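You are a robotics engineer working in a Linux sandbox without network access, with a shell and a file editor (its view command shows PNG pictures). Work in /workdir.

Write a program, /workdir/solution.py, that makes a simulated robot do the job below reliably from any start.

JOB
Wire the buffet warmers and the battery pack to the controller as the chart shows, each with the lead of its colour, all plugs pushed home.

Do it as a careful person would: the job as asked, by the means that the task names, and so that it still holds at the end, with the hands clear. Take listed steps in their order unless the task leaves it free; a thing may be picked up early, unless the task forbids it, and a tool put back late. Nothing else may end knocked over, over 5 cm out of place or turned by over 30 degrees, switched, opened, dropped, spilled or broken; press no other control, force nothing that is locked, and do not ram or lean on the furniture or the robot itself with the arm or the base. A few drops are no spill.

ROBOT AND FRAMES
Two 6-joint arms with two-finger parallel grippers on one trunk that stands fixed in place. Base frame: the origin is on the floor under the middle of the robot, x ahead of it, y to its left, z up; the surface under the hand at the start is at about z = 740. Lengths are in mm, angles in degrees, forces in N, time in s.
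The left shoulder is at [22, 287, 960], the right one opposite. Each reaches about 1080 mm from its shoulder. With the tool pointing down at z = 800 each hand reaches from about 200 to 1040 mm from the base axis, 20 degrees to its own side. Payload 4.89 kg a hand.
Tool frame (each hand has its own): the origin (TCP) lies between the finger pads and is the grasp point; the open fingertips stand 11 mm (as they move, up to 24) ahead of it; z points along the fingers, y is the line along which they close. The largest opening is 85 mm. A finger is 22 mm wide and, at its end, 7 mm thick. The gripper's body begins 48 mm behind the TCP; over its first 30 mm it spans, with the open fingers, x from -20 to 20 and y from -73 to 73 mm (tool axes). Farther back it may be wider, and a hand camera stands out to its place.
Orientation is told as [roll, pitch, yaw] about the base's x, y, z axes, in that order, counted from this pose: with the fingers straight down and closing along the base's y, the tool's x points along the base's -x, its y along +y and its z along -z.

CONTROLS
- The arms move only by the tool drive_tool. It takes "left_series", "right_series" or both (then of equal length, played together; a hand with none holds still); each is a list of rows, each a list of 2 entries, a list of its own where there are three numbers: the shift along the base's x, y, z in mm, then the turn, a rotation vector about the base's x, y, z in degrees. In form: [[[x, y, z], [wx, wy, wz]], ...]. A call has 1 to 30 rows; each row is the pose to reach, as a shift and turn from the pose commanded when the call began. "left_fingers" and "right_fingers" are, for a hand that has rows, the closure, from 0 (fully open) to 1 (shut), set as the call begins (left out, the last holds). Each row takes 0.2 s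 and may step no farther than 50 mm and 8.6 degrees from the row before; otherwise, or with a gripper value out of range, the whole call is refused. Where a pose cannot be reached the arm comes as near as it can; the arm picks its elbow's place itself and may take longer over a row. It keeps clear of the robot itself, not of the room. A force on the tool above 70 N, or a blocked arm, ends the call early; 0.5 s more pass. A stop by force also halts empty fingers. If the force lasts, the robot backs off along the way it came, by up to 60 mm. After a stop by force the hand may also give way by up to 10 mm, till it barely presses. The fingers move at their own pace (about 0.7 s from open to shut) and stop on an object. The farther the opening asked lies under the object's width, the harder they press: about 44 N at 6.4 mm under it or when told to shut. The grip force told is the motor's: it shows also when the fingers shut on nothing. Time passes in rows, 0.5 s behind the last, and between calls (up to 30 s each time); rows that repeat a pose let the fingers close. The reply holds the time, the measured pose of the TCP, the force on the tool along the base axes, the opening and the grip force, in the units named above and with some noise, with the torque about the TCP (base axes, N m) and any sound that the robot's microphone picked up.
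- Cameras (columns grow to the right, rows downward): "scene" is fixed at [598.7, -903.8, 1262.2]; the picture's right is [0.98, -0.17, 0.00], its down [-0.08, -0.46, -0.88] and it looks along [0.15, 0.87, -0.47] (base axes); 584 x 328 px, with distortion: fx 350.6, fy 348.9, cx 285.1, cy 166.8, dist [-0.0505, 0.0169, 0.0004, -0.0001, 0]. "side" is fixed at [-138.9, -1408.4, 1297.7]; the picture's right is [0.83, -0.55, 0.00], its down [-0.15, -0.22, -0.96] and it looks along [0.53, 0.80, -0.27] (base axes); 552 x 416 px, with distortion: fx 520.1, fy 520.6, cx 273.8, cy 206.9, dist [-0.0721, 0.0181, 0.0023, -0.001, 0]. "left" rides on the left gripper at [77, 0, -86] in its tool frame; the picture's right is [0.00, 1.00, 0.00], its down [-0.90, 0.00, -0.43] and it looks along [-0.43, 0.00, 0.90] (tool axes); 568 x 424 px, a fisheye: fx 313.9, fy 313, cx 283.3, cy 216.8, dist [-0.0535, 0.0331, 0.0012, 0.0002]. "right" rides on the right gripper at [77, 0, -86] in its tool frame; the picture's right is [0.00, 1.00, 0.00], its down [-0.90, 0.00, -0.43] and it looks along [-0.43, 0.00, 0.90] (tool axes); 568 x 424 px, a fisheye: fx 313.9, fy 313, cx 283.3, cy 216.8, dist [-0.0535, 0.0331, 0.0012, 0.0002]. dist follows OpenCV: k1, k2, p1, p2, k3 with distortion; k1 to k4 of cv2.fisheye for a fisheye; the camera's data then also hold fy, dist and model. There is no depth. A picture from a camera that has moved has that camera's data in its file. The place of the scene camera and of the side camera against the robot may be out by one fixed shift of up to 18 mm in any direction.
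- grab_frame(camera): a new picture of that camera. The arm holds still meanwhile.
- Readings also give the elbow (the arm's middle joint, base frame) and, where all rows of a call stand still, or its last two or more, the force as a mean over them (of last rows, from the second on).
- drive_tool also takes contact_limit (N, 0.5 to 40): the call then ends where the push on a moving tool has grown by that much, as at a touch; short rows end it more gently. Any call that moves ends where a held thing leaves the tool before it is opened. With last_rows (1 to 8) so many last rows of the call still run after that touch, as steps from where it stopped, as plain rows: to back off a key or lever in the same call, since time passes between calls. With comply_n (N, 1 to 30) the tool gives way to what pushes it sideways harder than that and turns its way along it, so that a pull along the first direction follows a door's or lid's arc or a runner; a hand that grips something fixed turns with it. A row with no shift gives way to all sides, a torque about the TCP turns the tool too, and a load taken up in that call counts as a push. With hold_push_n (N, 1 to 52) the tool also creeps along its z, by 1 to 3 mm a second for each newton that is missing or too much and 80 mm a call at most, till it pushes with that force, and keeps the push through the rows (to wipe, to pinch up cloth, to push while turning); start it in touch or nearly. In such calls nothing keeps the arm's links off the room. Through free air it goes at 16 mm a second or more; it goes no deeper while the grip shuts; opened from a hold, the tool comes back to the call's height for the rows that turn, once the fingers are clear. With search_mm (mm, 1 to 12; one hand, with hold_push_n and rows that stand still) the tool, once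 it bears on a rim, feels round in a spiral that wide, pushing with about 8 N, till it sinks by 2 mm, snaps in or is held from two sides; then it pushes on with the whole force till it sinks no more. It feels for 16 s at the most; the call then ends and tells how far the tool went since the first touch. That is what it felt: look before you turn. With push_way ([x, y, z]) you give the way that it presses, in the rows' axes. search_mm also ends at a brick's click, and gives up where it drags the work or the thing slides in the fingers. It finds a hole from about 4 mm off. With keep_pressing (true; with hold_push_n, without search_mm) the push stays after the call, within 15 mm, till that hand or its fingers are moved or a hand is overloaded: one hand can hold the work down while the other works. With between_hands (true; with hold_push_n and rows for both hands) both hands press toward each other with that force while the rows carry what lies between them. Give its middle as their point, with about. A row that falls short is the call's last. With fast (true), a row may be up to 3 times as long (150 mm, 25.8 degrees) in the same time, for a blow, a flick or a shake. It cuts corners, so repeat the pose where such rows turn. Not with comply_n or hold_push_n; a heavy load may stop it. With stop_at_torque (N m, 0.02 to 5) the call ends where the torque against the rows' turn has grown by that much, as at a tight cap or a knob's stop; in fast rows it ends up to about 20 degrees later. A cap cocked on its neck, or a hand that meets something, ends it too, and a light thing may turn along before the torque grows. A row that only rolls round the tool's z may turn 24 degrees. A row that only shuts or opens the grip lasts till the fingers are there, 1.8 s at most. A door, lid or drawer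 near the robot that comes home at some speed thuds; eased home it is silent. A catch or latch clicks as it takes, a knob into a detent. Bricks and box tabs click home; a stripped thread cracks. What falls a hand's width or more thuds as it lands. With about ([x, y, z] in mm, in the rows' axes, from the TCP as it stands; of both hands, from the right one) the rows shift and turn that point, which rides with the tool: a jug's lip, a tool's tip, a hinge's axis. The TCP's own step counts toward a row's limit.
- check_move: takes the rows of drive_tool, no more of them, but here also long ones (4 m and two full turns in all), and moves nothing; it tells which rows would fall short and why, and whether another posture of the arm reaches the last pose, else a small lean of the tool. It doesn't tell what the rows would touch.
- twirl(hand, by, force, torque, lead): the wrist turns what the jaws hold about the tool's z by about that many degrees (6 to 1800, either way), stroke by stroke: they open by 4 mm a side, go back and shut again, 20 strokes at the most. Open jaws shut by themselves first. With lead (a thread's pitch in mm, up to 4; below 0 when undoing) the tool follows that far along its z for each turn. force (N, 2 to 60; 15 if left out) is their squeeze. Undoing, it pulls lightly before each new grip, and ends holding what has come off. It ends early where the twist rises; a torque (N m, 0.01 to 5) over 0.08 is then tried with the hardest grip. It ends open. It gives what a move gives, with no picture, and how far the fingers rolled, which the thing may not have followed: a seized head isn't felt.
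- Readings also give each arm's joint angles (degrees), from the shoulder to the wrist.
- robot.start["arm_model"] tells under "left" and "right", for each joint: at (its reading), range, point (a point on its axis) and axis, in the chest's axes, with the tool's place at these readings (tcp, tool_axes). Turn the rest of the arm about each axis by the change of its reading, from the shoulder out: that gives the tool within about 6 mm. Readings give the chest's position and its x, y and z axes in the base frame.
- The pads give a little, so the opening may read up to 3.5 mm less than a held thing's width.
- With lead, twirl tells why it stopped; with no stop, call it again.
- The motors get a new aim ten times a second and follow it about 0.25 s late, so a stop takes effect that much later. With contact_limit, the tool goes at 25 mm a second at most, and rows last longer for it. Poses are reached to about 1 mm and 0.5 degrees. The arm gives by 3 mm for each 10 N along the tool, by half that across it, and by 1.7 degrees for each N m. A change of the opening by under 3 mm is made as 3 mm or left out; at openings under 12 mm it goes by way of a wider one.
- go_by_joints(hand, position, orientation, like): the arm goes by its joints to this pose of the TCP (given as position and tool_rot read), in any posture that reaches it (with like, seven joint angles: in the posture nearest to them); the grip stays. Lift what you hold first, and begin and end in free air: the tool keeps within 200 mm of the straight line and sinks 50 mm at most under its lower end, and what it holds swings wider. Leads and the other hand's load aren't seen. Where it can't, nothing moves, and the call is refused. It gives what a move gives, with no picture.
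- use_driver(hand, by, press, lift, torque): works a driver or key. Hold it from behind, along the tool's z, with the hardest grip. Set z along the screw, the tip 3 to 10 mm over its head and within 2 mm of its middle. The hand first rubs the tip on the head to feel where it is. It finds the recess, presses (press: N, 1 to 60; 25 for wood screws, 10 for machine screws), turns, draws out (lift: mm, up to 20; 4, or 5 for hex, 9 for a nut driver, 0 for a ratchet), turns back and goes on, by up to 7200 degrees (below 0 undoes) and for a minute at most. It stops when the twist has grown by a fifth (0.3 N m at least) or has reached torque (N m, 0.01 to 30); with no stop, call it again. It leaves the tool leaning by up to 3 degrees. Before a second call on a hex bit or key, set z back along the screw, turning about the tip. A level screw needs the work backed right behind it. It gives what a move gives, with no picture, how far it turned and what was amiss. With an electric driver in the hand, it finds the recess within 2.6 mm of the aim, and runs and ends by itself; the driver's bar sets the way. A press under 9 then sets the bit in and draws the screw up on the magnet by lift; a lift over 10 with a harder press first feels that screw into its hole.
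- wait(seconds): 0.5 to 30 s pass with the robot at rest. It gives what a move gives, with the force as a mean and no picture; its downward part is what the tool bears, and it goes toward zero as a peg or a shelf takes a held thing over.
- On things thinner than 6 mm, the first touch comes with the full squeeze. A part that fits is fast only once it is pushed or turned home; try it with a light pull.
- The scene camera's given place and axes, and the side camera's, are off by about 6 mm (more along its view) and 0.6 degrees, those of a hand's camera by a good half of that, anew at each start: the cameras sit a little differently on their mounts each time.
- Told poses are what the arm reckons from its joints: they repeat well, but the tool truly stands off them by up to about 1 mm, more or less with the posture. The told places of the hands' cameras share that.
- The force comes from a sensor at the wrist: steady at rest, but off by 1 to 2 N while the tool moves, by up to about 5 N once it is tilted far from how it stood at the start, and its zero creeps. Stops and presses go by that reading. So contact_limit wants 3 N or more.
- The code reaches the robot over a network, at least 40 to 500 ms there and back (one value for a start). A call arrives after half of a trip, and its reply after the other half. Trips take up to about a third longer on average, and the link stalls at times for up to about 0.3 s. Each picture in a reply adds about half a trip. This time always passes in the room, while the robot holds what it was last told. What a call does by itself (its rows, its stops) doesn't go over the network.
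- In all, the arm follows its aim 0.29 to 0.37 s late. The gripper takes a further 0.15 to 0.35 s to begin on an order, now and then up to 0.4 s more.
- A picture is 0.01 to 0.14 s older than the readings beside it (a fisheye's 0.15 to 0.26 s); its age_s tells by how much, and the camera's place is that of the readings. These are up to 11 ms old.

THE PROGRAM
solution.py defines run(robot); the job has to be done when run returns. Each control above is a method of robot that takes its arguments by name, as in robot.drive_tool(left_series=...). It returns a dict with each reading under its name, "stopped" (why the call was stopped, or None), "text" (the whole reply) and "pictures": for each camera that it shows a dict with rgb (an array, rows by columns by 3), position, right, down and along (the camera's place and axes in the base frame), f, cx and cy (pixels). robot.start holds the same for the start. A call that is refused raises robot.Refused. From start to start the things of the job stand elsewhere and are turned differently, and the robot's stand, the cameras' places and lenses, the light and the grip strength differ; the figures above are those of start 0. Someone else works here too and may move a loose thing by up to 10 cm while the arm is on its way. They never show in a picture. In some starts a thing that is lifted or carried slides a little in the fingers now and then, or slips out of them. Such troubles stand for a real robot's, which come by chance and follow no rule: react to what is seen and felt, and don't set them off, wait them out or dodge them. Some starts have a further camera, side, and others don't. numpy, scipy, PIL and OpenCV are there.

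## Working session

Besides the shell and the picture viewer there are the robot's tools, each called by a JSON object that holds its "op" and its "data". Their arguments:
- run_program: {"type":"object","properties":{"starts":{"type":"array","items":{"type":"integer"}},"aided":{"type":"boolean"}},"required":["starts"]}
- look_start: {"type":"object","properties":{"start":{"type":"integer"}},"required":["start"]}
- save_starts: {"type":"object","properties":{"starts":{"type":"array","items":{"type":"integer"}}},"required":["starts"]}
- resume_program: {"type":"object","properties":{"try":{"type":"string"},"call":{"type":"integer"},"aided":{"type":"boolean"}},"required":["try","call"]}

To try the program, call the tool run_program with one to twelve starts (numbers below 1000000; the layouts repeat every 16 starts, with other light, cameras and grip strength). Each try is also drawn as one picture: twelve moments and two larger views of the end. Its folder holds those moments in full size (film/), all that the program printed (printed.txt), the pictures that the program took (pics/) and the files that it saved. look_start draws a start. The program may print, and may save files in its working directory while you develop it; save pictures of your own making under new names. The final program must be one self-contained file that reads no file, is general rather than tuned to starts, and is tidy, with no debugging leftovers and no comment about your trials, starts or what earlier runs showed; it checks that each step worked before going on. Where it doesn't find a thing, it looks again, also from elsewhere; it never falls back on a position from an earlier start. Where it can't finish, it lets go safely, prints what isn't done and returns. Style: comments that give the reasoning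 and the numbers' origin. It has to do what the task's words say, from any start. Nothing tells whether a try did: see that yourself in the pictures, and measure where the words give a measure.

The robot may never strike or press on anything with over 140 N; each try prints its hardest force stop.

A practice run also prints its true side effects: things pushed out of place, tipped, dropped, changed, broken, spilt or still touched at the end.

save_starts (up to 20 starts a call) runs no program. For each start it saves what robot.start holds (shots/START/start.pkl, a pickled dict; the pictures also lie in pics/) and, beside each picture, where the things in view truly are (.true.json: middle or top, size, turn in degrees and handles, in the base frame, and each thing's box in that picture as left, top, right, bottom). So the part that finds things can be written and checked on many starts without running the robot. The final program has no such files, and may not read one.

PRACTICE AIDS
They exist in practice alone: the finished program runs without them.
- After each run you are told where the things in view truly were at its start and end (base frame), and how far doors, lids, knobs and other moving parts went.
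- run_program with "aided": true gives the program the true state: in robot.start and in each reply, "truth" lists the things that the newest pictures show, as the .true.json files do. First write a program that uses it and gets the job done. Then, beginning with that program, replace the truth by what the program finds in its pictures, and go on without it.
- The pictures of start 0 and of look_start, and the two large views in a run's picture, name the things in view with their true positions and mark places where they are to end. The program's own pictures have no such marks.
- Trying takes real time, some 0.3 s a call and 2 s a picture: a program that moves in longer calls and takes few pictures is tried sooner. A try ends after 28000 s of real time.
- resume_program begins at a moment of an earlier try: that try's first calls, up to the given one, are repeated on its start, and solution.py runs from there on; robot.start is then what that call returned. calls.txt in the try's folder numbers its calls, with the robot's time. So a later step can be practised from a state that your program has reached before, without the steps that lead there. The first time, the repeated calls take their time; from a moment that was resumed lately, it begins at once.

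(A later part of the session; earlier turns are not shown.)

```bash
cd /workdir; cat p/10_base.py p/20_colour.py
```

```text
import contextlib
import copy
import itertools
from collections import Counter, namedtuple

import cv2
import numpy as np
from scipy import ndimage
from scipy.optimize import least_squares
from scipy.sparse.csgraph import connected_components, dijkstra, minimum_spanning_tree
from scipy.spatial import cKDTree
from scipy.spatial.transform import Rotation

HANDS = ("left", "right")
SIDE = {"left": 1.0, "right": -1.0}
UP = np.array([0.0, 0.0, 1.0])
TOOL_DOWN = np.diag([-1.0, 1.0, -1.0])

# The gripper and its camera, from the robot's description (mm, degrees).
FULL_OPENING = 85.0
FINGER_TIP = 23.0           # ahead of the TCP at openings of 14 to 30 mm
FINGER_HALF_WIDTH = 11.0
FINGER_THICKNESS = 7.0
CAMERA_PLACE = np.array([77.0, 0.0, -86.0])
CAMERA_LEAN = 25.5          # the camera looks this far toward the fingers


# ---------------------------------------------------------------- geometry
# The jaws always close level, so a pose is (x, y, z, heading, tilt): the fingers
# point down and lean by the tilt toward the heading, and the camera trails behind.

def unit(v):
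    return v / (np.linalg.norm(v, axis=-1, keepdims=True) + 1e-12)


def way(heading):
    return np.array([np.cos(np.radians(heading)), np.sin(np.radians(heading)), 0.0])


def heading_of(v):
    return float(np.degrees(np.arctan2(v[1], v[0])))


def wrapped(angle):
    return (angle + 180.0) % 360.0 - 180.0


def frame(heading, pitch=0.0, roll=0.0):
    """Axes (ahead, left, up) as columns; a positive pitch raises the nose."""
    return Rotation.from_euler("ZYX", [heading, -pitch, roll], degrees=True).as_matrix()


def tool_axes(pose):
    return frame(pose[3], pose[4]) @ TOOL_DOWN


def pose_for(point, heading, tilt, carried=(0.0, 0.0, 0.0)):
    """The pose that puts `carried`, a point of the tool frame, at `point`."""
    axes = frame(heading, tilt) @ TOOL_DOWN
    return np.r_[np.asarray(point, float) - axes @ carried, heading, tilt]


def shifted(pose, shift):
    return np.r_[pose[:3] + shift, pose[3:]]


def corners(*ranges):
    return np.array(list(itertools.product(*ranges)), float)


class Arm:
    """Closed-form reach of one arm, with its lengths taken from the arm model."""

    def __init__(self, start, hand):
        model = start["arm_model"][hand]
        chest = np.array(start["chest axes"])
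        points = np.array(model["point"]) @ chest + start["chest position"]
        axes = np.array(model["axis"]) @ chest
        tcp = np.array(model["tcp"]) @ chest + start["chest position"]
        normal = axes[1] * np.sign(np.cross(tcp - points[0], axes[1])[2])
        self.base = points[0]
        self.offset = (points[5] - self.base) @ normal
        self.length = sum(np.linalg.norm(np.cross(points[k + 1] - points[k], normal)) for k in (2, 3))
        self.wrist_link = abs((points[6] - points[5]) @ axes[5])
        self.hand_length = abs((tcp - points[5]) @ axes[6])

    def _wrist(self, pose):
        return pose[:3] - self.hand_length * tool_axes(pose)[:, 2] - self.base

    def plane(self, pose):
        """Heading of the upright plane in which the upper arm and the forearm lie."""
        wrist = self._wrist(pose)
        return heading_of(wrist) - np.degrees(np.arcsin(np.clip(self.offset / np.hypot(*wrist[:2]), -1, 1)))

    def unwound(self, pose):
        """The same pose, its heading counted so that the last joint stays in range."""
        plane = self.plane(pose)
        return np.r_[pose[:3], plane + wrapped(pose[3] - plane), pose[4]]

    def spare(self, pose):
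        """Reach left over in mm; negative where the pose should not be asked for."""
        plane = self.plane(pose)
        normal, axes = way(plane + 90), tool_axes(pose)
        link = unit(np.cross(axes[:, 2], normal))
        if -axes[:, 0] @ link < np.cos(np.radians(168)):    # the last joint ends at 175
            return -100.0
        span = np.linalg.norm(self._wrist(pose) - self.offset * normal - self.wrist_link * link)
        return self.length - 12.0 - span    # 12 mm short of straight bends the elbow by 20


# ---------------------------------------------------------------- pictures

class View:
    """One picture of a hand's fisheye camera, with the hand's pose at that moment."""

    def __init__(self, picture, tcp, axes, opening):
        self.rgb = np.ascontiguousarray(picture["rgb"], np.uint8)
        self.tcp, self.tool, self.opening = tcp, axes, opening
        self.focal = np.array([picture["f"], picture["fy"]])
        self.middle = np.array([picture["cx"], picture["cy"]])
        self.lens = np.r_[picture["dist"][3::-1], 1.0]
        u, _, vt = np.linalg.svd(np.array([picture["right"], picture["down"], picture["along"]]).T)
        self.place, self.axes = np.array(picture["position"], float), u @ vt

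    def corrected(self, mount):
        """With the mount's error applied: a shift and a turn in the camera's own axes."""
        view = copy.copy(self)
        view.place = self.place + self.axes @ mount[:3]
        view.axes = self.axes @ Rotation.from_rotvec(mount[3:], degrees=True).as_matrix()
        return view

    def project(self, points):
        q = (points - self.place) @ self.axes
        off = np.hypot(q[..., 0], q[..., 1]) + 1e-9
        angle = np.arctan2(off, q[..., 2])
        radius = angle * np.polyval(self.lens, angle * angle)
        return q[..., :2] * (radius / off)[..., None] * self.focal + self.middle

    def rays(self, pixels):
        flat = (pixels - self.middle) / self.focal
        radius = np.linalg.norm(flat, axis=-1, keepdims=True) + 1e-12
        angle = radius
        for _ in range(8):
            angle = radius / np.polyval(self.lens, angle * angle)
        return np.concatenate([flat * np.sin(angle) / radius, np.cos(angle)], -1) @ self.axes.T

    def on_level(self, pixels, z):
        rays = self.rays(pixels)
        return self.place + rays * (z - self.place[2]) / np.minimum(rays[..., 2:], -1e-3)

    def scale(self, points):
        """Pixels per mm at these points."""
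        return self.focal[0] / np.linalg.norm(points - self.place, axis=-1)

    def sample(self, image, points, outside=0.0):
        return read_pixels(image, self.project(points), outside)

    def outline(self, blocks):
        """Mask of convex blocks, each given by its corners."""
        mask = np.zeros(self.rgb.shape[:2], np.uint8)
        share = np.linspace(0, 1, 7)[:, None, None, None]
        for block in blocks:
            # The lens bends straight edges, so points between the corners are drawn too.
            points = (block[:, None] * share + block[None] * (1 - share)).reshape(-1, 3)
            points = points[unit(points - self.place) @ self.axes[:, 2] > 0.1]
            if len(points) > 2:
                cv2.fillConvexPoly(mask, cv2.convexHull(np.round(self.project(points)).astype(np.int32)), 1)
        return mask > 0

    def hand_mask(self):
        """Where the own pads, links and palm fill the picture (traced from its pictures)."""
        gap = self.opening / 2
        tip = 22.0 - 13.0 * (self.opening / FULL_OPENING) ** 2.5
        blocks = [corners((-21, 21), (-45, 45), (-90, -63))]
        for side in (1, -1):
            pad = corners((-12, 12), (gap, gap + 8), (tip - 40, tip))
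            back = np.vstack([corners((-8, 8), (gap + 7, gap + 15), (tip - 8,)),
                              corners((-13, 13), (gap, gap + 25), (tip - 42,))])
            links = np.vstack([corners((-19, 19), (gap, gap + 32), (tip - 41,)), corners((-19, 19), (6, 80), (-82,))])
            blocks += [block * (1, side, 1) for block in (pad, back, links)]
        return self.outline([block @ self.tool.T + self.tcp for block in blocks])


def read_pixels(image, pixels, outside=0.0):
    return ndimage.map_coordinates(image, [pixels[..., 1], pixels[..., 0]], output=np.float32, order=1, cval=outside)


def find_mount(views):
    """The camera's error on its mount, from pictures of the room in differing poses.

    Two rays to the same speck must meet. The mount is the shift and turn for which
    they miss least. Returns it with the standard error of its shift (mm).
    """
    sift, specks = cv2.SIFT_create(contrastThreshold=0.02), []
    for view in views:
        free = cv2.erode(np.uint8(~view.hand_mask()), np.ones((15, 15), np.uint8))
        spots, looks = sift.detectAndCompute(cv2.cvtColor(view.rgb, cv2.COLOR_RGB2GRAY), free)
        specks.append((view.rays(np.array([s.pt for s in spots]).reshape(-1, 2)) @ view.axes, looks))
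    pairs = [(i, j, specks[i][0][best.queryIdx], specks[j][0][best.trainIdx])
             for i, j in itertools.combinations(range(len(views)), 2)
             if min(len(specks[i][0]), len(specks[j][0])) > 1
             and np.linalg.norm(views[i].place - views[j].place) > 30
             for best, second in cv2.BFMatcher().knnMatch(specks[i][1], specks[j][1], k=2)
             if best.distance < 0.75 * second.distance]
    if len(pairs) < 100:
        return np.zeros(6), np.inf
    first, second, rays_a, rays_b = (np.array(column) for column in zip(*pairs))
    told_axes, told_places = np.array([v.axes for v in views]), np.array([v.place for v in views])

    def misses(mount):
        axes = told_axes @ Rotation.from_rotvec(mount[3:], degrees=True).as_matrix()
        places = told_places + told_axes @ mount[:3]
        a, b = np.einsum("nij,nj->ni", axes[first], rays_a), np.einsum("nij,nj->ni", axes[second], rays_b)
        base = places[second] - places[first]
        across_a, across_b = np.cross(base, a), np.cross(base, b)
        return views[0].focal[0] * (across_a * b).sum(1) / np.sqrt((across_a ** 2 + across_b ** 2).sum(1))

    mount = np.zeros(6)
    for gate in (20.0, 8.0, 3.0, 1.5):      # pixels; false matches drop out step by step
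        kept = abs(misses(mount)) < gate
        if kept.sum() < 50:
            return np.zeros(6), np.inf
        fit = least_squares(lambda m: misses(m)[kept], mount, loss="cauchy", f_scale=gate / 4)
        mount = fit.x
    return mount, np.sqrt(np.trace(np.linalg.pinv(fit.jac.T @ fit.jac)[:3, :3])) * np.std(fit.fun)


# ---------------------------------------------------------------- the robot

class Rig:
    """The robot's controls in terms of absolute poses."""

    def __init__(self, robot):
        self.robot, self.reading = robot, robot.start
        self.arms = {hand: Arm(robot.start, hand) for hand in HANDS}
        self.mounts = {hand: np.zeros(6) for hand in HANDS}
        self.latched = 0            # plugs heard to snap home, less those heard to pop out

    def place(self, hand):
        return np.array(self.reading[hand + "_position"], float)

    def axes(self, hand):
        return Rotation.from_euler("xyz", self.reading[hand + "_tool_rot"], degrees=True).as_matrix() @ TOOL_DOWN

    def pose(self, hand):
        _, pitch, yaw = self.reading[hand + "_tool_rot"]
        return np.r_[self.place(hand), yaw, -pitch]

    def force(self, hand):
        """The mean is the steadier reading, but a stop takes the load off and leaves it out of date."""
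        mean = None if self.reading.get("stopped") else self.reading.get(hand + "_mean force")
        return np.array(mean or self.reading[hand + "_contact_force"], float)

    def opening(self, hand):
        return float(self.reading[hand + "_gripper_width"])

    def view(self, hand, picture):
        return View(picture, self.place(hand), self.axes(hand), self.opening(hand)).corrected(self.mounts[hand])

    def look(self, hand):
        return self.view(hand, self.robot.grab_frame(camera=hand)["pictures"][hand])

    def drive(self, **arguments):
        """Returns whether the call ran to its end."""
        self.reading = self.robot.drive_tool(**arguments)
        heard = str(self.reading.get("heard"))
        self.latched += heard.count("snap") - heard.count("pop")
        return not self.reading["stopped"]

    def move_both(self, goals, step=40.0, opening=None, settle=3, eased=False, **options):
        """Straight moves of one or both hands; `step` is mm per row.

        The arm lags by up to 0.37 s and a picture by 0.26 s more, so `settle` rows of
        standing still follow where the next thing is a picture or a precise reading.
        An eased move starts and ends slowly, so that what hangs from the hand doesn't swing.
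        """
        paths = {h: (self.arms[h].unwound(self.pose(h)), self.arms[h].unwound(np.asarray(goal, float)))
                 for h, goal in goals.items()}
        rolls = {h: self.reading[h + "_tool_rot"][0] for h in goals}     # a stopped move may leave one
        count = max(max(np.linalg.norm((b - a)[:3]) / step, (np.linalg.norm((b - a)[3:]) + abs(rolls[h])) / 7.0, 1.0)
                    for h, (a, b) in paths.items())
        shares = np.r_[np.linspace(0, 1, int(np.ceil(1.5 * count + 5 if eased else count)) + 1)[1:], np.ones(settle)]
        if eased:
            shares = shares ** 2 * (3 - 2 * shares)
        if len(shares) > 30:
            halfway = {h: (a + b) / 2 for h, (a, b) in paths.items()}
            return (self.move_both(halfway, step, opening, 0, eased, **options)
                    and all(np.linalg.norm(self.place(h) - halfway[h][:3]) < 20 for h in goals)
                    and self.move_both(goals, step, None, settle, eased, **options))
        for hand, (a, b) in paths.items():
            poses = a + shares[:, None] * (b - a)
            axes = np.array([frame(*pose[3:], (1 - share) * rolls[hand]) for pose, share in zip(poses, shares)]) @ TOOL_DOWN
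            turns = Rotation.from_matrix(axes @ self.axes(hand).T).as_rotvec(degrees=True)
            options[hand + "_series"] = np.stack([poses[:, :3] - a[:3], turns], 1).tolist()
            if opening is not None:
                options[hand + "_fingers"] = 1.0 - opening / FULL_OPENING
        return self.drive(**options)

    def move(self, hand, goal, **options):
        return self.move_both({hand: goal}, **options)

    def nudge(self, hand, shift=(0.0, 0.0, 0.0), rows=1, settle=2, **options):
        """Shift the aim, not the measured pose: under load the arm gives and the two differ."""
        shares = np.r_[np.arange(1, rows + 1) / rows, np.ones(settle)]
        options[hand + "_series"] = [[(share * np.asarray(shift)).tolist(), [0.0, 0.0, 0.0]] for share in shares]
        return self.drive(**options)

    def grip(self, hand, opening):
        """Set the jaws and wait out their delay of up to 0.75 s. Returns the opening."""
        self.nudge(hand, settle=5, **{hand + "_fingers": 1.0 - opening / FULL_OPENING})
        return self.opening(hand)


# ---------------------------------------------------------------- colours

COLOURS = ("red", "yellow", "green", "blue", "white")
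NOTHING = -1                # the label of a pixel that shows no lead


def swell(mask, pixels):
    return cv2.dilate(np.uint8(mask), np.ones((2 * pixels + 1,) * 2, np.uint8)) > 0


def holding(weak, strong):
    """The patches of `weak` that hold a few pixels of `strong`."""
    patches, count = ndimage.label(weak, np.ones((3, 3)))
    return (np.bincount(patches[weak & strong], minlength=count + 1) >= 4)[patches]


def colour_labels(rgb, plug_pixels):
    """For each pixel the index of the lead colour that it shows.

    In the table's browns, as in any grey, green is 0.37 of red plus 0.63 of blue, but
    for the camera's cast. As a share of the brightness, red leads lie 0.25 under that,
    yellow ones 0.25 and green ones 0.5 over it; half of this falls on their edges.
    White is told from a gleam on the wood by being no wider than a plug.
    """
    smooth = cv2.GaussianBlur(rgb.astype(np.float32), (0, 0), 0.6)
    r, g, b = cv2.split(smooth)
    bright = smooth.max(2) + 6.0
    vivid = 1.0 - smooth.min(2) / (bright - 5.0)
    excess = (g - 0.37 * r - 0.63 * b) / bright
    excess -= np.median(excess[r >= np.median(r)])
    around = cv2.morphologyEx(b, cv2.MORPH_OPEN, np.ones((int(1.6 * plug_pixels) | 1,) * 2, np.uint8))
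    blue = holding((b - r) / bright > 0.10, (b - r) / bright > 0.30) & (b > g)
    green = holding((g > r) & (g > b) & (excess > 0.17), (excess > 0.28) & (g > 1.2 * r))
    red = holding((excess < -0.13) & (r > 1.3 * b) & (bright > 35), (excess < -0.19) & (bright > 55))
    # A blurred edge between green and brown looks yellow, between blue and brown grey.
    yellow = (excess > 0.10) & (r > 0.93 * g) & (bright > 40) & ~swell(green, 2)
    yellow = holding(yellow, (excess > 0.15) & (vivid > 0.6))
    white = (vivid < 0.40) & (b > 1.45 * around + 14) & ~swell(blue, 1)
    white = holding(white & ~(yellow | red | green), (vivid < 0.33) & (b > 1.7 * around + 20))
    return np.select([red, yellow, green, blue, white], range(5), NOTHING).astype(np.int8)
```

```bash
cd /workdir; cat p/70_job.py
```

```text
# ---------------------------------------------------------------- the workplace

TABLE = 740.0               # as the task tells; the sockets' height then refines it
TABLE_DEPTH = 270.0         # from its near edge to the front of a box that stands against the rail
TRAVEL_HEIGHT = 150.0       # of the TCP over the table: a held plug passes 25 mm over the tallest box
SEATED = 16.0               # from a box's front to the middle of a plug that is home
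SNAG, BUMP = 7.0, 12.0      # N that end a move: a lead weighs under 1, and the reading is off by up to 5

# Poses for the left hand; the right one mirrors them. The first looks take in the table's
# length, with the large turns that the calibration of the camera's mount needs.
FIRST_LOOKS = ((690, 340, 930, 0, 35), (690, 140, 930, 0, 35), (760, 190, 930, -70, 10), (780, 150, 1000, 0, 0),
               (640, 300, 1000, 0, 0), (760, 260, 930, 70, 10), (700, 440, 930, 0, 30))
REST = (480, 520, 1000, 0, 0)


def mirrored(pose, hand):
    return np.array(pose, float) * (1, SIDE[hand], 1, SIDE[hand], 1)


class Setback(Exception):
    """A step did not work; the message says what was seen or felt."""


class Socket:
    def __init__(self, colour, box, offset=0.0):
        self.colour, self.box, self.offset = colour, box, offset
        self.filled = self.home = False         # it holds its plug; that was heard to snap

    def __str__(self):
        return f"{self.colour} plug in the {self.box.kind}"

    def point(self, before=0.0):
        return self.box.socket(self.offset) - before * way(self.box.heading)

    def plug(self):
        return Plug(self.colour, self.point(SEATED), self.box.heading)

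    def put(self, point, heading):
        """The socket was found here: its box has moved with it."""
        self.box.slid += np.linalg.norm((point - self.point())[:2])
        self.box.heading = heading
        self.box.front[:2] += (point - self.point())[:2]


class Workplace:
    """What stands and lies on the table, and how the hands get about over it and look at it."""

    def __init__(self, robot):
        self.rig, self.table, self.edge = Rig(robot), TABLE, 0.0
        self.boxes, self.sockets = [], []
        self.whole = None               # the latest survey of the whole table
        self.places = {}                # where each colour's free plugs were last seen or laid

    def sockets_of(self, colour, filled):
        return [socket for socket in self.sockets if socket.colour == colour and socket.filled == filled]

    # ------------------------------------------------------------ getting about

    def rise(self, hand):
        pose = self.rig.pose(hand)
        if pose[2] < self.table + TRAVEL_HEIGHT - 8:
            self.rig.move(hand, shifted(pose, UP * (self.table + TRAVEL_HEIGHT - pose[2])), step=30.0, settle=0)

    def park(self, hand):
        if np.linalg.norm(self.rig.place(hand) - mirrored(REST, hand)[:3]) > 20:
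            self.rise(hand)
            self.rig.move(hand, mirrored(REST, hand), settle=0)

    def travel(self, hand, goal, **options):
        """Up, across and down with an empty hand, the other one out of the way."""
        level = self.table + TRAVEL_HEIGHT
        self.park(HANDS[1 - HANDS.index(hand)])
        self.rise(hand)
        if goal[2] < level - 5:
            self.rig.move(hand, shifted(goal, UP * (level - goal[2])), settle=0, **options)
            options.update(step=20.0, contact_limit=BUMP)
        self.rig.move(hand, goal, **options)

    def reaches(self, hand, pose):
        arm = self.rig.arms[hand]
        return min(arm.spare(pose), arm.spare(shifted(pose, UP * 120))) > 0

    def room(self, pose, opening):
        """The hand's distance from the boxes and from the plugs that stick out of them."""
        points = hand_shape(opening) @ tool_axes(pose).T + pose[:3]
        gaps = [box.distance(points).min() for box in self.boxes]
        points[:, 2] = np.maximum(points[:, 2], self.table + SOCKET_HEIGHT)     # it comes down past them
        return min(gaps + [s.plug().distance(points).min() - PLUG_HALF_WIDTH for s in self.sockets if s.filled])

    def serves(self, hand, socket, lean):
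        """Whether the hand can push a plug home there, also if the box slides back to the rail."""
        before = min(socket.point()[0] - self.edge - TABLE_DEPTH, 0.0)
        return self.reaches(hand, pose_for(socket.point(before), socket.box.heading, lean, (0, 0, FINGER_TIP - 2)))

    # ------------------------------------------------------------ looking

    def survey(self, views, earlier=None):
        return Survey((earlier.sights if earlier else []) + [Sight(view, self.boxes, self.table) for view in views], self.table)

    def look_with_both(self, poses, shift=(0.0, 0.0, 0.0)):
        views = {hand: [] for hand in HANDS}
        for hand in HANDS:
            self.rise(hand)
        for pose in poses:
            self.rig.move_both({hand: shifted(mirrored(pose, hand), shift) for hand in HANDS}, opening=FULL_OPENING)
            for hand in HANDS:
                views[hand].append(self.rig.look(hand))
        return views

    def look_at(self, point, turn=0.0):
        """Three pictures of a place, from the corners of a triangle over it."""
        hand = min(HANDS, key=lambda h: np.linalg.norm(point - self.rig.arms[h].base)
                   + 0.15 * np.linalg.norm(point - self.rig.place(h)))
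        arm, views = self.rig.arms[hand], []
        heading, height = heading_of(point - arm.base) / 2 + turn, TRAVEL_HEIGHT - CAMERA_PLACE[2]
        for back, aside in ((175.0, 0.0), (50.0, 85.0), (50.0, -85.0)):
            for farther in np.arange(back, back + 300, 10):
                eye = np.r_[point[:2], self.table + height] - farther * way(heading) + aside * way(heading + 90)
                tilt = max(0.0, np.degrees(np.arctan2(farther, height)) - 16.0)
                pose = pose_for(eye, heading, tilt, CAMERA_PLACE)
                if arm.spare(pose) > 0:
                    break
            self.travel(hand, pose, opening=FULL_OPENING)
            views.append(self.rig.look(hand))
        return views

    def look_over_table(self):
        """Survey the strip between the table's edge and the boxes."""
        middle = (self.boxes[0].front[1] + self.boxes[-1].front[1]) / 2
        views = self.look_with_both(((70, 440, 225, 0, 0), (150, 290, 225, 0, 0), (70, 140, 225, 0, 0)),
                                    (self.edge, middle, self.table))
        return self.note_leads(views["left"] + views["right"])

    def note_leads(self, views):
        self.whole = self.survey(views)
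        self.places = {colour: [plug.centre for plug in self.free_plugs(self.whole, colour)]
                       for colour in COLOURS if self.sockets_of(colour, False)}
        note('seen', {c: np.round(p).astype(int).tolist() for c, p in self.places.items()})
        return self.whole

    def seat_of(self, plug):
        """The socket that this plug sits in, or None. Its box may have been moved since it was last seen."""
        level = abs(plug.centre[2] - self.table - SOCKET_HEIGHT) < 7 and abs(plug.pitch) < 20
        gaps = {socket: np.linalg.norm(plug.centre - socket.point(SEATED)) for socket in self.sockets_of(plug.colour, True)}
        return min((socket for socket, gap in gaps.items()
                    if gap < 22 or (gap < 110 and level and abs(wrapped(plug.heading - socket.box.heading)) < 35)),
                   key=gaps.get, default=None)

    def free_plugs(self, survey, colour):
        return [plug for plug in survey.plugs(colour) if not self.seat_of(plug)]

    def find_appliances(self):
        """Calibrate the hand cameras and find the six boxes; returns the pictures that did it."""
        told = {hand: [] for hand in HANDS}
        for shift in ((0, 0, 0), (-40, 70, 10), (30, -70, 20), (-100, 0, 30)):
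            views = []
            for hand, more in self.look_with_both(FIRST_LOOKS, shift).items():
                told[hand] += more
            mounts = {hand: find_mount(told[hand]) for hand in HANDS}
            note('mount left', *mounts['left'], 'mount right', *mounts['right'])
            for hand, (mount, _) in mounts.items():
                views += [view.corrected(mount) for view in told[hand]]
            self.boxes = find_boxes(views, self.table)
            note('boxes', *[(b.kind, np.round(b.front, 1).tolist(), round(float(b.heading), 1)) for b in self.boxes])
            if (Counter(box.kind for box in self.boxes) == {"warmer": 4, "controller": 1, "battery": 1}
                    and max(error for _, error in mounts.values()) < 1.0):
                self.rig.mounts = {hand: mount for hand, (mount, _) in mounts.items()}
                return views
        raise Setback("the controller, four warmers and the battery pack were not all found")

    def take_stock(self):
        views = self.find_appliances()
        self.table = float(np.median([box.front[2] for box in self.boxes])) - SOCKET_HEIGHT
        self.edge = max(box.front[0] for box in self.boxes) - TABLE_DEPTH
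        for box in self.boxes:
            box.front[2] = self.table + SOCKET_HEIGHT
        controller = next(box for box in self.boxes if box.kind == "controller")
        others = [box for box in self.boxes if box is not controller]
        names, chart_views = [name_on(box, views) for box in others], []
        for aside, height, tilt in ((0, 320, 58), (-90, 340, 54), (90, 340, 54), (40, 390, 45), (-40, 300, 62)):
            point = np.array([self.edge + TABLE_DEPTH - 50, controller.front[1] + aside, self.table + height])
            hand = "left" if point[1] > -40 else "right"
            self.travel(hand, pose_for(point, 0.0, tilt))
            chart_views.append(self.rig.look(hand))
            chart = read_chart(chart_views, controller, names, self.table)
            if chart:
                break
        else:
            raise Setback("the chart could not be read")
        for colour, (port, k) in chart.items():
            self.sockets += [Socket(colour, controller, (2 - port) * PORT_PITCH), Socket(colour, others[k])]
        self.note_leads([view for view in views if view.tool[2, 2] < -0.85])

    def find_lead(self, colour, turn):
        """A fresh survey of the lead, its free plugs and, failing those, the end of what shows of its cable."""
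        places, looked, survey = self.places.get(colour, [])[:1], [], None
        for attempt in range(5):
            if attempt == 1 and not places:
                survey = Survey(self.look_over_table().sights + (survey.sights if survey else []), self.table)
                places, looked = self.likely_places(survey, colour), []
            place = next((p for p in places if all(np.linalg.norm((p - q)[:2]) > 60 for q in looked)), None)
            if place is not None:
                looked.append(place)
                survey = self.survey(self.look_at(place, turn + 30.0 * (attempt % 2)), survey)
                plugs = self.free_plugs(survey, colour)
                note('find', colour, place, *[np.r_[p.centre, p.heading, p.pitch, p.roll, p.agreement * 100] for p in plugs])
                near = [plug for plug in plugs if np.linalg.norm((plug.centre - place)[:2]) < 100]
                if near:
                    self.places[colour] = [plug.centre for plug in plugs]
                    return survey, near, [plug.centre for plug in near]
                places = self.likely_places(survey, colour) if attempt else [plug.centre for plug in plugs]
        self.places[colour] = []
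        if not self.likely_places(survey, colour):
            raise Setback("the lead is nowhere to be seen")
        return survey, [], self.likely_places(survey, colour)[-1:]

    def likely_places(self, survey, colour):
        """The lead's free plugs, its thickest spot away from the sockets, and last its far end."""
        cloud, seats = survey.cloud(colour), [s.point(SEATED) for s in self.sockets_of(colour, True)]
        loose = cloud[np.all([np.linalg.norm(cloud[:, :3] - seat, axis=1) > 40 for seat in seats + [np.zeros(3)]], 0)]
        if not len(loose):
            return []
        runs = survey.runs(colour, min(loose[:, :3], key=lambda p: np.linalg.norm(p - (seats + [loose[0, :3]])[0])))
        return ([plug.centre for plug in self.free_plugs(survey, colour)] + [p[:3] for p in loose[:1] if p[3] > 4]
                + [cloud[np.argmax(np.where(np.isfinite(runs), runs, 0)), :3]])

    def match_rings(self, box, rings, views, slack):
        """Move the box, by `slack` mm at most, so that its empty sockets fall on the rings. Returns whether any do."""
        own = [s for s in self.sockets if s.box is box and not s.filled]
        rings = [ring for ring in rings if min(self.sockets, key=lambda s: np.linalg.norm(s.point() - ring)).box is box]
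        trials = []
        for ring, socket, turn in itertools.product(rings, own, np.arange(-30.0, 30.1, 0.5) if len(own) > 1 else [0.0]):
            shift = np.linalg.norm(ring - socket.point())
            if shift < slack:
                expected = [ring + (s.offset - socket.offset) * way(box.heading + turn + 90) for s in own]
                misses = np.minimum(cKDTree(rings).query(expected)[0], 6.0)
                trials.append((misses.sum() + shift / 30 + abs(turn) / 30, ring, socket, box.heading + turn, (misses < 3).sum()))
        if trials:
            _, ring, socket, heading, matched = min(trials, key=lambda trial: trial[0])
            note('ring', ring - socket.point(), box.heading, heading, matched, len(own))
            socket.put(ring, heading)
            if box.slid > 8 and matched < 2:        # a box turns by at most a degree for each mm that it slides
                socket.put(ring, np.clip(face_heading(views, box), heading - box.slid, heading + box.slid))
                note('face', box.heading)
            box.slid = 0.0
        return bool(trials)
```

```bash
cd /workdir; cat p/80_wiring.py
```

```text
# ---------------------------------------------------------------- the job
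# A lead that is dragged along the table sweeps others aside, and its springy cable can
# shove the far plug over the edge. So a lead is lifted clear by one plug and let down
# again on the way to the socket, which leaves its other plug on top, on a chosen spot.

HANG = 60.0                 # a lead hangs down this far behind the jaws that hold its plug
BEND = 115.0                # a plugged lead reaches the table this far before its socket
CLEAR = 100.0               # the hand goes this much higher than a lead is long, so that it passes over wired ones
PUSH, FIRM_PUSH = 26.0, 38.0    # N: twice what such a plug takes, and about what the jaws can pass on
ROUNDS_ALLOWED = 4          # for each lead


class Wiring(Workplace):
    def __init__(self, robot):
        super().__init__(robot)
        self.rounds, self.setbacks, self.failed_grips = Counter(), Counter(), []
        self.least_width = 0.0          # of what the jaws are meant to hold
        self.mishaps = (Setback, robot.Refused, ValueError, LookupError)     # the last two: a picture shows too little

    # ------------------------------------------------------------ planning

    def usable(self, grips):
        """The grips that fit between the boxes, once for each hand that reaches them."""
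        found = []
        for grip in grips:
            room = self.room(grip.pose, grip.opening)
            if room > 3:
                tried = sum(np.exp(-np.linalg.norm((grip.pose - pose)[:3]) / 15) for pose in self.failed_grips)
                cost = grip.cost + 4.0 * tried + max(8.0 - room, 0.0) / 3
                found += [grip._replace(hand=hand, cost=cost) for hand in HANDS if self.reaches(hand, grip.pose)]
        return found

    def plan(self, colour, survey, plugs, ends):
        """The best grip, its socket, whether it is fit to plug with, and where the other plug is to land."""
        sockets = self.sockets_of(colour, False)
        grips = [grip for plug in plugs for grip in self.usable(plug_grips(survey, plug))]
        if min((grip.cost for grip in grips), default=np.inf) > 5:
            seats = [socket.point(SEATED) for socket in self.sockets_of(colour, True)]
            grips += [grip for end in ends for grip in self.usable(cable_grips(survey, colour, end, seats))]
        options = []
        for hand, socket in itertools.product({grip.hand for grip in grips}, sockets):
            cost, landing = self.landing(hand, socket) if len(sockets) == 2 else (0.0, None)
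            cost -= SIDE[hand] * socket.point()[1] / 1000
            leans = [lean for lean in PLUGGING_LEANS if self.serves(hand, socket, lean)]
            for grip in grips:
                direct = not grip.run and grip.lean in leans
                if grip.hand == hand and np.isfinite(cost):
                    options.append((grip.cost + cost + 5.0 * (not direct), grip, socket, direct, landing))
        if not options:
            raise Setback("the lead can't be reached where it lies")
        return min(options, key=lambda option: option[0])[1:]

    def spots(self):
        """Points of the table that are safely inside its edges."""
        return corners(self.edge + np.arange(70, TABLE_DEPTH - 50, 15),
                       np.arange(self.boxes[-1].front[1] + 10, self.boxes[0].front[1] + 50, 15), (self.table + PLUG_HALF_WIDTH,))

    def crowding(self, plug, scatter):
        """What it costs that other leads lie near a plug laid there, to within `scatter` along it."""
        clutter = np.vstack([self.whole.cloud(colour) for colour in COLOURS if colour != plug.colour])
        reach = PLUG_HALF_LENGTH + scatter
        gaps = plug.distance(np.c_[clutter[:, :2], np.full(len(clutter), plug.centre[2])], reach, reach) - 2 * clutter[:, 3]
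        return (35.0 - gaps.min(initial=35.0)) / 10 + abs(plug.centre[0] - self.edge - TABLE_DEPTH / 2) / 50

    def takeable(self, plug, sockets):
        """Whether a plug lying there can be taken straight to one of the sockets."""
        pose = grip_pose(plug.centre, plug.heading, PLUGGING_LEANS[0], self.table)
        return self.room(pose, 26.0) > 25 and any(
            self.rig.arms[hand].spare(pose) > 40 and self.serves(hand, socket, PLUGGING_LEANS[-1]) for hand in HANDS for socket in sockets)

    def slack(self, grip, pose):
        """The lead's spare length with the hand there, if its other plug is in. It leaves each plug straight for 55 mm."""
        return min((LEAD_LENGTHS[s.colour] - grip.run - 110 - np.linalg.norm(pose[:3] - s.point(SEATED + 55))
                    for s in self.sockets_of(grip.plug.colour, True)), default=np.inf)

    def hoisted(self, hand, foot, height):
        """The pose from which a lead hangs down over `foot`, or None. The arm gets higher with the hand tilted."""
        arm, top = self.rig.arms[hand], np.r_[foot[:2], self.table + height]
        heading = 0.8 * heading_of(top - arm.base)
        poses = (pose_for(top + HANG * np.cos(np.radians(tilt - 15)) * way(heading), heading, tilt) for tilt in (30.0, 45.0, 60.0, 75.0))
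        return next((pose for pose in poses if arm.spare(pose) > 5), None)

    def landing(self, hand, socket):
        """Where to let the far plug down on the way to this socket, with its cost."""
        other = next(s for s in self.sockets_of(socket.colour, False) if s is not socket)
        length, bend, options = LEAD_LENGTHS[socket.colour], socket.point(BEND), []
        for point in self.spots():
            # The cable is to lie nearly straight, toward the other socket so that it won't cross itself.
            slack = length - np.linalg.norm((point - bend)[:2])
            if 140 < slack < 0.62 * length:
                plug = Plug(socket.colour, point, heading_of(point - bend))
                crossed = (point - bend)[1] * (other.point() - socket.point())[1] < 0
                options.append((self.crowding(plug, 25.0) + abs(slack - 170) / 100 + 4.0 * crossed, plug))
        return next(((cost, plug) for cost, plug in sorted(options, key=lambda option: option[0])
                     if self.hoisted(hand, plug.at((PIN_TIP + 10, 0, 0)), length + CLEAR) is not None and self.takeable(plug, [other])),
                    (np.inf, None))

    # ------------------------------------------------------------ handling

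    def pick(self, survey, grip):
        """Take hold. Returns the grip as it came to be."""
        rig, hand, pose, plug = self.rig, grip.hand, grip.pose, grip.plug
        self.travel(hand, shifted(pose, UP * 45), opening=grip.opening)
        if not grip.run:
            sight = Sight(rig.look(hand), self.boxes, self.table)
            outline = sight.outline(plug)
            if len(outline) > 10 and np.median(abs(sight.misses(plug, outline, 0.0))) > 3:
                raise Setback("the plug no longer lies where it was seen")
            plug, _ = Survey(survey.sights + [sight], self.table).fit(plug)
            note('refit', np.r_[plug.centre, plug.heading, plug.pitch, plug.roll])
            if plug.centre[2] < self.table + PLUG_HALF_WIDTH + 2 and abs(plug.pitch) < 4:
                plug = Plug(plug.colour, np.r_[plug.centre[:2], self.table + PLUG_HALF_WIDTH], plug.heading)
            pose = pose + np.r_[(plug.centre - grip.plug.centre)[:2], 0.0, wrapped(plug.heading - grip.plug.heading), 0.0]
        if not rig.move(hand, pose, step=4.0, settle=1, contact_limit=SNAG):
            rig.move(hand, shifted(rig.pose(hand), UP * 1.2), settle=1)
        if rig.place(hand)[2] > pose[2] + 7:
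            raise Setback("the fingers met something on their way down")
        # A plug held by its edges is as wide as one with a cable beside it, so it passes only where none is near.
        widest = 20.5 if fouling(pose, grip.opening, clutter_round(survey, plug, SLEEVE_END + 8, PIN_TIP, 8.5)) < -3 else 16.0
        width = rig.grip(hand, 0.0)
        if not (1.0 < width < 7.5 if grip.run else 12.0 < width < widest):
            self.let_go(hand, grip.opening)
            raise Setback(f"the jaws closed on {width:.1f} mm")
        self.least_width = 0.7 if grip.run else 11.5
        return grip._replace(pose=rig.pose(hand), plug=plug)

    def carry(self, hand, pose, step=20.0, settle=0, **options):
        rig, arm = self.rig, self.rig.arms[hand]
        tightest = min(np.linspace(arm.unwound(rig.pose(hand)), arm.unwound(pose), 10)[1:-1], key=arm.spare)
        if -100 < arm.spare(tightest) < -6:     # the straight way leads out of reach: bend it toward the shoulder
            inward = unit((arm.base - tightest[:3]) * (1, 1, 0))
            rig.move(hand, shifted(tightest, (20 - 1.5 * arm.spare(tightest)) * inward), step=step, settle=0, **options)
        for _ in range(3):      # a plug that flicks past another lead stops the move too, but leaves no pull
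            arrived = rig.move(hand, pose, step=step, settle=settle, **options)
            if arrived or abs(rig.force(hand)[2]) > 4:
                break
        if rig.opening(hand) < self.least_width:
            raise Setback("the lead slipped from the jaws")
        if not arrived and np.linalg.norm(rig.place(hand) - pose[:3]) > 12:
            raise Setback("the hand was held up on its way")

    def let_go(self, hand, opening=26.0):
        self.rig.grip(hand, opening)
        self.rig.move(hand, shifted(self.rig.pose(hand), -35 * self.rig.axes(hand)[:, 2]), step=12.0, settle=0)
        self.rise(hand)

    def pull(self, colour):
        """The force at which carrying stops. A lead that has caught before may be looped round another, and must draw it along."""
        return SNAG + min(self.setbacks[colour], 3)

    def lift(self, survey, grip):
        """Out from under what crosses the plug's tail and slowly up, leaving slack to a plug that is in already."""
        hand, colour, pose = grip.hand, grip.plug.colour, shifted(grip.pose, UP * 8)
        self.carry(hand, pose, step=4.0)
        if not grip.run and (draw := way_out(survey, grip.plug)[0]) > 5:
            aheads = (shifted(pose, far * way(grip.plug.heading)) for far in np.arange(draw, 0, -15))
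            pose = next((p for p in aheads if self.room(p, 14.0) > 15 and self.reaches(hand, p) and self.slack(grip, p) > 0), pose)
            self.carry(hand, pose, contact_limit=self.pull(colour))
        goal = np.r_[pose[:2], max(self.table + TRAVEL_HEIGHT, pose[2] + 40), pose[3:]]
        for socket in self.sockets_of(colour, True):
            goal[:2] += unit((socket.point(BEND) - goal[:3])[:2]) * np.clip(-self.slack(grip, goal), 0, 60)
        self.carry(hand, goal, contact_limit=self.pull(colour))

    def drape(self, grip, socket, landing):
        """Lift the whole lead, and let it down from the landing spot toward the socket."""
        hand, height = grip.hand, LEAD_LENGTHS[socket.colour] - grip.run + CLEAR
        foot = landing.at((PIN_TIP + 10, 0, 0))
        poses = [self.hoisted(hand, point, height) for point in np.linspace((self.edge + 150, grip.pose[1]), foot[:2], 8)]
        self.carry(hand, next(pose for pose in poses if pose is not None), step=30.0, contact_limit=self.pull(socket.colour))
        self.carry(hand, poses[-1], step=40.0, eased=True)
        self.carry(hand, shifted(poses[-1], -UP * 35), settle=2)
        # The hand is under way when the pin touches down, so the plug tips over with its cable toward the socket.
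        before = socket.point(65.0) + (0.0, 32 * np.sign(foot[1] - socket.point()[1]), TRAVEL_HEIGHT - SOCKET_HEIGHT)
        self.carry(hand, pose_for(before, socket.box.heading, PLUGGING_LEANS[0]))
        self.places[socket.colour] = [landing.centre]

    def lay_down(self, grip, anchor):
        """Lay the held plug where it can be taken properly, its cable running to `anchor` so that it won't spring round."""
        hand, plug, here = grip.hand, grip.plug, self.rig.pose(grip.hand)
        carried, turned = (plug.centre - grip.pose[:3]) @ tool_axes(grip.pose), grip.pose[3] - plug.heading
        options = []
        for point, heading in itertools.product(self.spots(), range(-120, 121, 30)):
            distance = np.linalg.norm((point - grip.run * way(heading) - here[:3])[:2])
            if distance < 300:
                spot = Plug(plug.colour, point, heading)
                options.append((self.crowding(spot, 0.0) + distance / 150 + abs(wrapped(heading + turned - here[3])) / 180
                                + (wrapped(heading - heading_of(point - anchor)) / 50) ** 2
                                + max(200.0 - np.linalg.norm(point - anchor), 0.0) / 40
                                + 3.0 * (np.linalg.norm(point - plug.centre) < 40), spot))
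        for _, spot in sorted(options, key=lambda option: option[0]):
            pose = pose_for(spot.centre + UP * (5.0 if grip.run else 1.0), spot.heading + turned, grip.lean, carried)
            # A plug that dangles must touch down first, and is drawn straight as the hand sinks.
            above = shifted(pose, max(grip.run - 50, 0.0) * way(spot.heading) + UP * max(grip.run, TRAVEL_HEIGHT - 25))
            if (self.takeable(spot, self.sockets_of(plug.colour, False)) and self.room(pose, 30.0) > 20
                    and self.reaches(hand, pose) and self.rig.arms[hand].spare(above) > 0 and pose[0] > self.edge + 40
                    and min(self.slack(grip, pose), self.slack(grip, above)) > 0):
                note('lay', np.r_[spot.centre, spot.heading])
                self.carry(hand, above, contact_limit=self.pull(plug.colour))
                self.carry(hand, shifted(pose, UP * 15), contact_limit=BUMP)
                self.rig.move(hand, pose, step=4.0, settle=1, contact_limit=SNAG)
                self.places[plug.colour] = [spot.centre]
                return
        raise Setback("there is no clear spot to lay the plug on")

    def put_back(self, grip):
        """After a mishap: bring down what is still in the jaws, so that it doesn't fall."""
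        rig, hand = self.rig, grip.hand
        if rig.opening(hand) > 0.5:
            rig.move(hand, np.r_[grip.pose[:2], min(rig.place(hand)[2], self.table + TRAVEL_HEIGHT), grip.pose[3:]], step=20.0, settle=0)
            rig.move(hand, shifted(grip.pose, UP * 6), step=10.0, settle=0, contact_limit=SNAG)

    # ------------------------------------------------------------ plugging in

    def find_socket(self, hand, socket, lean, carried):
        """Look at the socket past the held plug, first from the side that its cable trails to."""
        other = next(s for s in self.sockets if s.colour == socket.colour and s is not socket)
        side, box, level, views = np.sign((other.point() - socket.point())[1]), socket.box, self.table + SOCKET_HEIGHT, []
        for before, aside, height in ((55, 32, 85), (55, -32, 85), (160, -50, 130), (160, 50, 130), (55, 32, 85), (55, -32, 85)):
            heading = box.heading
            self.carry(hand, pose_for(socket.point(before) + side * aside * way(heading + 90) + height * UP, heading, lean, carried), settle=3)
            views.append(self.rig.look(hand))
            rings = [views[-1].on_level(pixel, level) for likeness, pixel, _ in rings_in(views[-1], level, box.front, 130.0, heading)
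                     if likeness > 0.65]
            if before < 100 and self.match_rings(box, rings, views[-1:], 20.0):
                ring = min(rings, key=lambda r: np.linalg.norm(r - socket.point()))
                if np.linalg.norm(ring - socket.point()) < 4:
                    socket.put(ring, box.heading)
                    return
            if len(views) == 4:         # the box is not where it stood
                self.match_rings(box, [ring for ring, _ in empty_sockets(views, self.table)], views, 130.0)
        raise Setback("the socket doesn't show")

    def push(self, hand, inward, force, travel):
        """Straight ahead till the plug snaps in or won't go on."""
        rig, latched = self.rig, self.rig.latched
        for length in np.diff(np.r_[0.0, np.arange(20.0, travel - 4, 10.0), travel]):
            spare = force + rig.force(hand) @ inward
            if (rig.latched > latched or spare < 3
                    or not rig.nudge(hand, length * inward, rows=int(length / 2), contact_limit=min(spare, force))):
                break
        if rig.latched > latched and not rig.reading["stopped"] and -rig.force(hand) @ inward < 15:
            rig.nudge(hand, 3.0 * inward, rows=2)       # the snap comes 1.5 mm before the plug bottoms
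        note('PUSH', rig.latched > latched, rig.force(hand))
        self.ease(hand)

    def ease(self, hand):
        """Take most of the load off the arm, which gives by 0.3 mm for each newton, so that it won't spring on."""
        self.rig.nudge(hand, 0.25 * self.rig.force(hand) * (1, 1, 0))

    def wedged(self, hand, inward):
        """A light pull: the socket grips a pin that is more than half way in."""
        self.rig.nudge(hand, -3.5 * inward, settle=3)
        gripped = self.rig.force(hand) @ inward > 4.5
        self.ease(hand)
        return gripped

    def rock(self, hand, inward, tip, turn):
        """Lean on the plug with some 20 N and swing it about its pin, so that it passes through straight."""
        shares = [(0.5, 0.0)] + [(1.0, share) for share in (0.0, 0.2, 0.4, 0.6, 0.8, 1.0, 0.5, 0.0, 0.0, 0.0)]
        rows = [[(7.0 * load * inward).tolist(), (share * turn).tolist()] for load, share in shares]
        self.rig.drive(about=(self.rig.axes(hand) @ tip - 4.0 * inward).tolist(), **{hand + "_series": rows})
        note('ROCK', turn, self.rig.latched, self.rig.force(hand))
        self.ease(hand)

    def work_home(self, hand, socket, tip, latched):
        """Get the held plug home from just before its hole; `latched` is the count of snaps to beat.

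        Pulling a wedged plug out would drag the box along. It is rocked instead, and if
        that fails, let go for a moment so that the socket sets it nearly straight.
        """
        rig, heading = self.rig, socket.box.heading
        inward, across = way(heading), way(heading - 90)
        for force, turns in ((PUSH, (-7 * across, 7 * across, 9 * UP, -9 * UP)), (FIRM_PUSH, ())):
            # A box is hardly harder to slide than a plug to push in; if it does, the rail behind it holds it.
            travel = max(self.edge + TABLE_DEPTH - rig.place(hand)[0], 0.0) + 30.0
            self.push(hand, inward, force, 4.0 if rig.latched > latched else travel)
            socket.filled = rig.latched > latched or self.wedged(hand, inward)
            for turn in turns:
                if socket.filled and rig.latched <= latched:
                    self.rock(hand, inward, tip, turn)
            socket.home = rig.latched > latched
            if socket.home or not socket.filled or not turns:
                break
            rig.grip(hand, 22.0)
            rig.nudge(hand, -1.5 * inward)
            if rig.grip(hand, 0.0) < 10:
                socket.filled = False
                raise Setback("the plug fell out of the socket")
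        depth = rig.place(hand) + rig.axes(hand) @ tip - socket.point()
        note('PUSHED', socket, socket.filled, socket.home, depth @ frame(heading) - (PIN_TIP - SEATED, 0, 0), rig.force(hand))
        socket.put(socket.point(PIN_TIP - SEATED) + depth if socket.filled else socket.point(-max(depth @ inward, 0.0)), heading)

    def plug_in(self, grip, socket):
        """Returns whether the socket holds the plug; if not, it is drawn back and still in the jaws.

        The hole catches a pin that is 2 mm off, and the plug goes home only within 4 degrees. The jaws
        leave its height and pitch in doubt, so later tries feel for the hole and vary the pitch.
        """
        rig, hand = self.rig, grip.hand
        lean = grip.pose[4] - grip.plug.pitch
        carried, tip = (grip.plug.at([(0, 0, 0), (PIN_TIP, 0, 0)]) - grip.pose[:3]) @ tool_axes(grip.pose) * (1, 0, 1)
        for pitch in (0.0, 4.0, -6.0):
            self.find_socket(hand, socket, lean, carried)
            heading, inward, latched = socket.box.heading, way(socket.box.heading), rig.latched
            self.carry(hand, pose_for(socket.point(20.0) + 20 * UP, heading, lean + pitch, tip), contact_limit=BUMP)
            self.carry(hand, pose_for(socket.point(5.0), heading, lean + pitch, tip), step=8.0, settle=1)
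            if pitch:
                rig.nudge(hand, settle=4, hold_push_n=10.0, push_way=inward.tolist(), search_mm=7.0)
            self.work_home(hand, socket, tip, latched)
            if socket.filled:
                return True
            self.carry(hand, shifted(rig.pose(hand), -25 * inward), step=5.0)
        self.carry(hand, shifted(rig.pose(hand), 85 * UP - 20 * inward))
        return False

    def press_again(self, socket, gaping=False):
        """Find the plug in its socket afresh, as the box may have slid and turned, and push it home."""
        rig, views = self.rig, self.look_at(socket.point(SEATED))
        plugs = self.survey(views).plugs(socket.colour)
        seated = [plug for plug in plugs if self.seat_of(plug) is socket]
        for plug in seated[:1]:
            socket.put(plug.at((SEATED, 0, 0)), plug.heading)
            # A loose plug stands askew by a few degrees, so the box's front tells the way better.
            socket.put(socket.point(), np.clip(face_heading(views, socket.box), plug.heading - 6, plug.heading + 6))
            note('SEATED', socket, np.r_[plug.centre, plug.heading, plug.pitch], socket.box.heading)
        hands, heading = sorted(HANDS, key=lambda hand: -SIDE[hand] * socket.point()[1]), socket.box.heading
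        hand, lean = max(itertools.product(hands, PLUGGING_LEANS), key=lambda choice: self.serves(choice[0], socket, choice[1]))
        self.travel(hand, pose_for(socket.point(SEATED + 4), heading, lean, (0, 0, FINGER_TIP - 3)), opening=30.0)
        try:
            if rig.grip(hand, 0.0) < 10:
                if not seated and (gaping or any(not self.seat_of(plug) for plug in plugs)):
                    socket.filled = socket.home = False
            elif socket.home:
                self.push(hand, way(heading), PUSH - 6, 12.0)
            else:
                self.work_home(hand, socket, (socket.point(SEATED - PIN_TIP) - rig.place(hand)) @ rig.axes(hand), rig.latched)
                socket.filled = True        # the next look tells whether it stayed
            note('PRESSED', socket, rig.opening(hand), rig.latched)
        finally:
            self.let_go(hand)

    def secure(self, socket, gaping=False):
        """Go on with a plug that is in but has not been heard to snap."""
        for _ in range(3):
            if socket.filled and not socket.home and self.unheard() > 0:
                self.press_again(socket, gaping)

    def advance(self, colour):
        """Plug in one end of the lead, or lay it so that this can be done."""
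        survey, plugs, ends = self.find_lead(colour, (0.0, -40.0, 40.0)[self.setbacks[colour] % 3])
        grip, socket, direct, landing = self.plan(colour, survey, plugs, ends)
        note('PLAN', socket, grip.hand, grip.cost, grip.pose, grip.opening, grip.lean, grip.run, direct, landing and np.r_[landing.centre[:2], landing.heading])
        self.failed_grips.append(grip.pose)
        grip = self.pick(survey, grip)
        try:
            self.lift(survey, grip)
            if landing:
                self.drape(grip, socket, landing)
            if not (direct and self.plug_in(grip, socket)):
                self.lay_down(grip, landing.centre if landing else self.sockets_of(colour, True)[0].point(BEND))
        except self.mishaps:
            self.places[colour] = []
            self.put_back(grip)
            raise
        finally:
            self.let_go(grip.hand)
        self.failed_grips.pop()
        if direct and not socket.filled:
            raise Setback("the plug did not go in")
        self.secure(socket)

    # ------------------------------------------------------------ the whole

    @contextlib.contextmanager
    def attempt(self, colour):
        """A mishap ends one step, not the job."""
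        try:
            yield
        except self.mishaps as setback:
            print(f"{colour} lead: {setback}")
            note('SETBACK', colour, setback if isinstance(setback, Setback) else _tb.format_exc())
            self.setbacks[colour] += 1

    def wire(self, colour):
        """Keep at one lead for a round. If that doesn't do, it may go better once others are out of the way."""
        self.rounds[colour] += 1
        patience = self.setbacks[colour] + 4
        for _ in range(9):
            if self.sockets_of(colour, False) and self.setbacks[colour] < patience:
                with self.attempt(colour):
                    self.advance(colour)

    def unheard(self):
        """How many of the plugs that are in have not been heard to snap, or have popped since."""
        return sum(socket.filled for socket in self.sockets) - self.rig.latched

    def inspect(self):
        """A socket that seems to show its hole may have lost its plug. One that has only popped must be found by pressing."""
        middle = (self.boxes[0].front[1] + self.boxes[-1].front[1]) / 2
        views = self.look_with_both([(90, y, 190, 0, 32) for y in (140, 290, 440)], (self.edge, middle, self.table))
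        gaping = [min(self.sockets, key=lambda s: np.linalg.norm(s.point() - ring))
                  for ring, _ in empty_sockets(views["left"] + views["right"], self.table)]
        for socket in sorted(self.sockets, key=lambda s: (s not in gaping, s.home)):
            if socket in gaping: note('EMPTY', socket)  # note
            with self.attempt(socket.colour):
                if socket.home and (socket in gaping or sum(s.home for s in self.sockets) > self.rig.latched):
                    self.press_again(socket, socket in gaping)
                self.secure(socket, socket in gaping)

    def hindrance(self, first, second):
        """The harm in wiring one lead before another: it takes up what lies on it, and arches over what lies before its sockets."""
        harm = 4.0 * (self.whole.lies_on(second, first) > 0.6)
        for socket in self.sockets_of(first, False):
            arch = cKDTree([socket.point(before)[:2] for before in range(20, 200, 10)])
            harm += arch.query(self.whole.cloud(second)[:, :2])[0].min(initial=np.inf) < 20
            harm += 0.5 * sum(arch.query(place[:2])[0] < FREE_TAIL for place in self.places.get(second, []))
        # Else the one nearer to the table's edge goes first, before it can be pushed over.
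        nearest = [self.whole.cloud(colour)[:, 0].min(initial=self.edge + TABLE_DEPTH) for colour in (first, second)]
        return harm + (nearest[0] - nearest[1]) / 1000

    def next_lead(self):
        """Of the leads least tried, the first in the order that does the least harm."""
        todo = [c for c in COLOURS if self.sockets_of(c, False) and self.rounds[c] < ROUNDS_ALLOWED]
        todo = [c for c in todo if self.rounds[c] == min(self.rounds[d] for d in todo)]
        harm = {pair: self.hindrance(*pair) for pair in itertools.permutations(todo, 2)}
        order = min(itertools.permutations(todo), key=lambda order: sum(harm[pair] for pair in itertools.combinations(order, 2)))
        return order[0] if order else None

    def work(self):
        self.take_stock()
        while colour := self.next_lead():
            self.wire(colour)
            if not self.next_lead():
                self.inspect()
            if self.next_lead():
                self.look_over_table()


def run(robot):
    job = Wiring(robot)
    try:
        job.work()
    except job.mishaps as setback:
        print(f"The job is not finished: {setback}.")
    for hand in HANDS:
        job.park(hand)
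    note('END', job.rig.latched, [str(s) for s in job.sockets if not s.filled])
    for socket in job.sockets:
        if not socket.filled:
            print(f"Not done: the {socket}.")
    if job.unheard() > 0:
        print(f"Not sure: {job.unheard()} of the plugs were not heard to snap home.")
```

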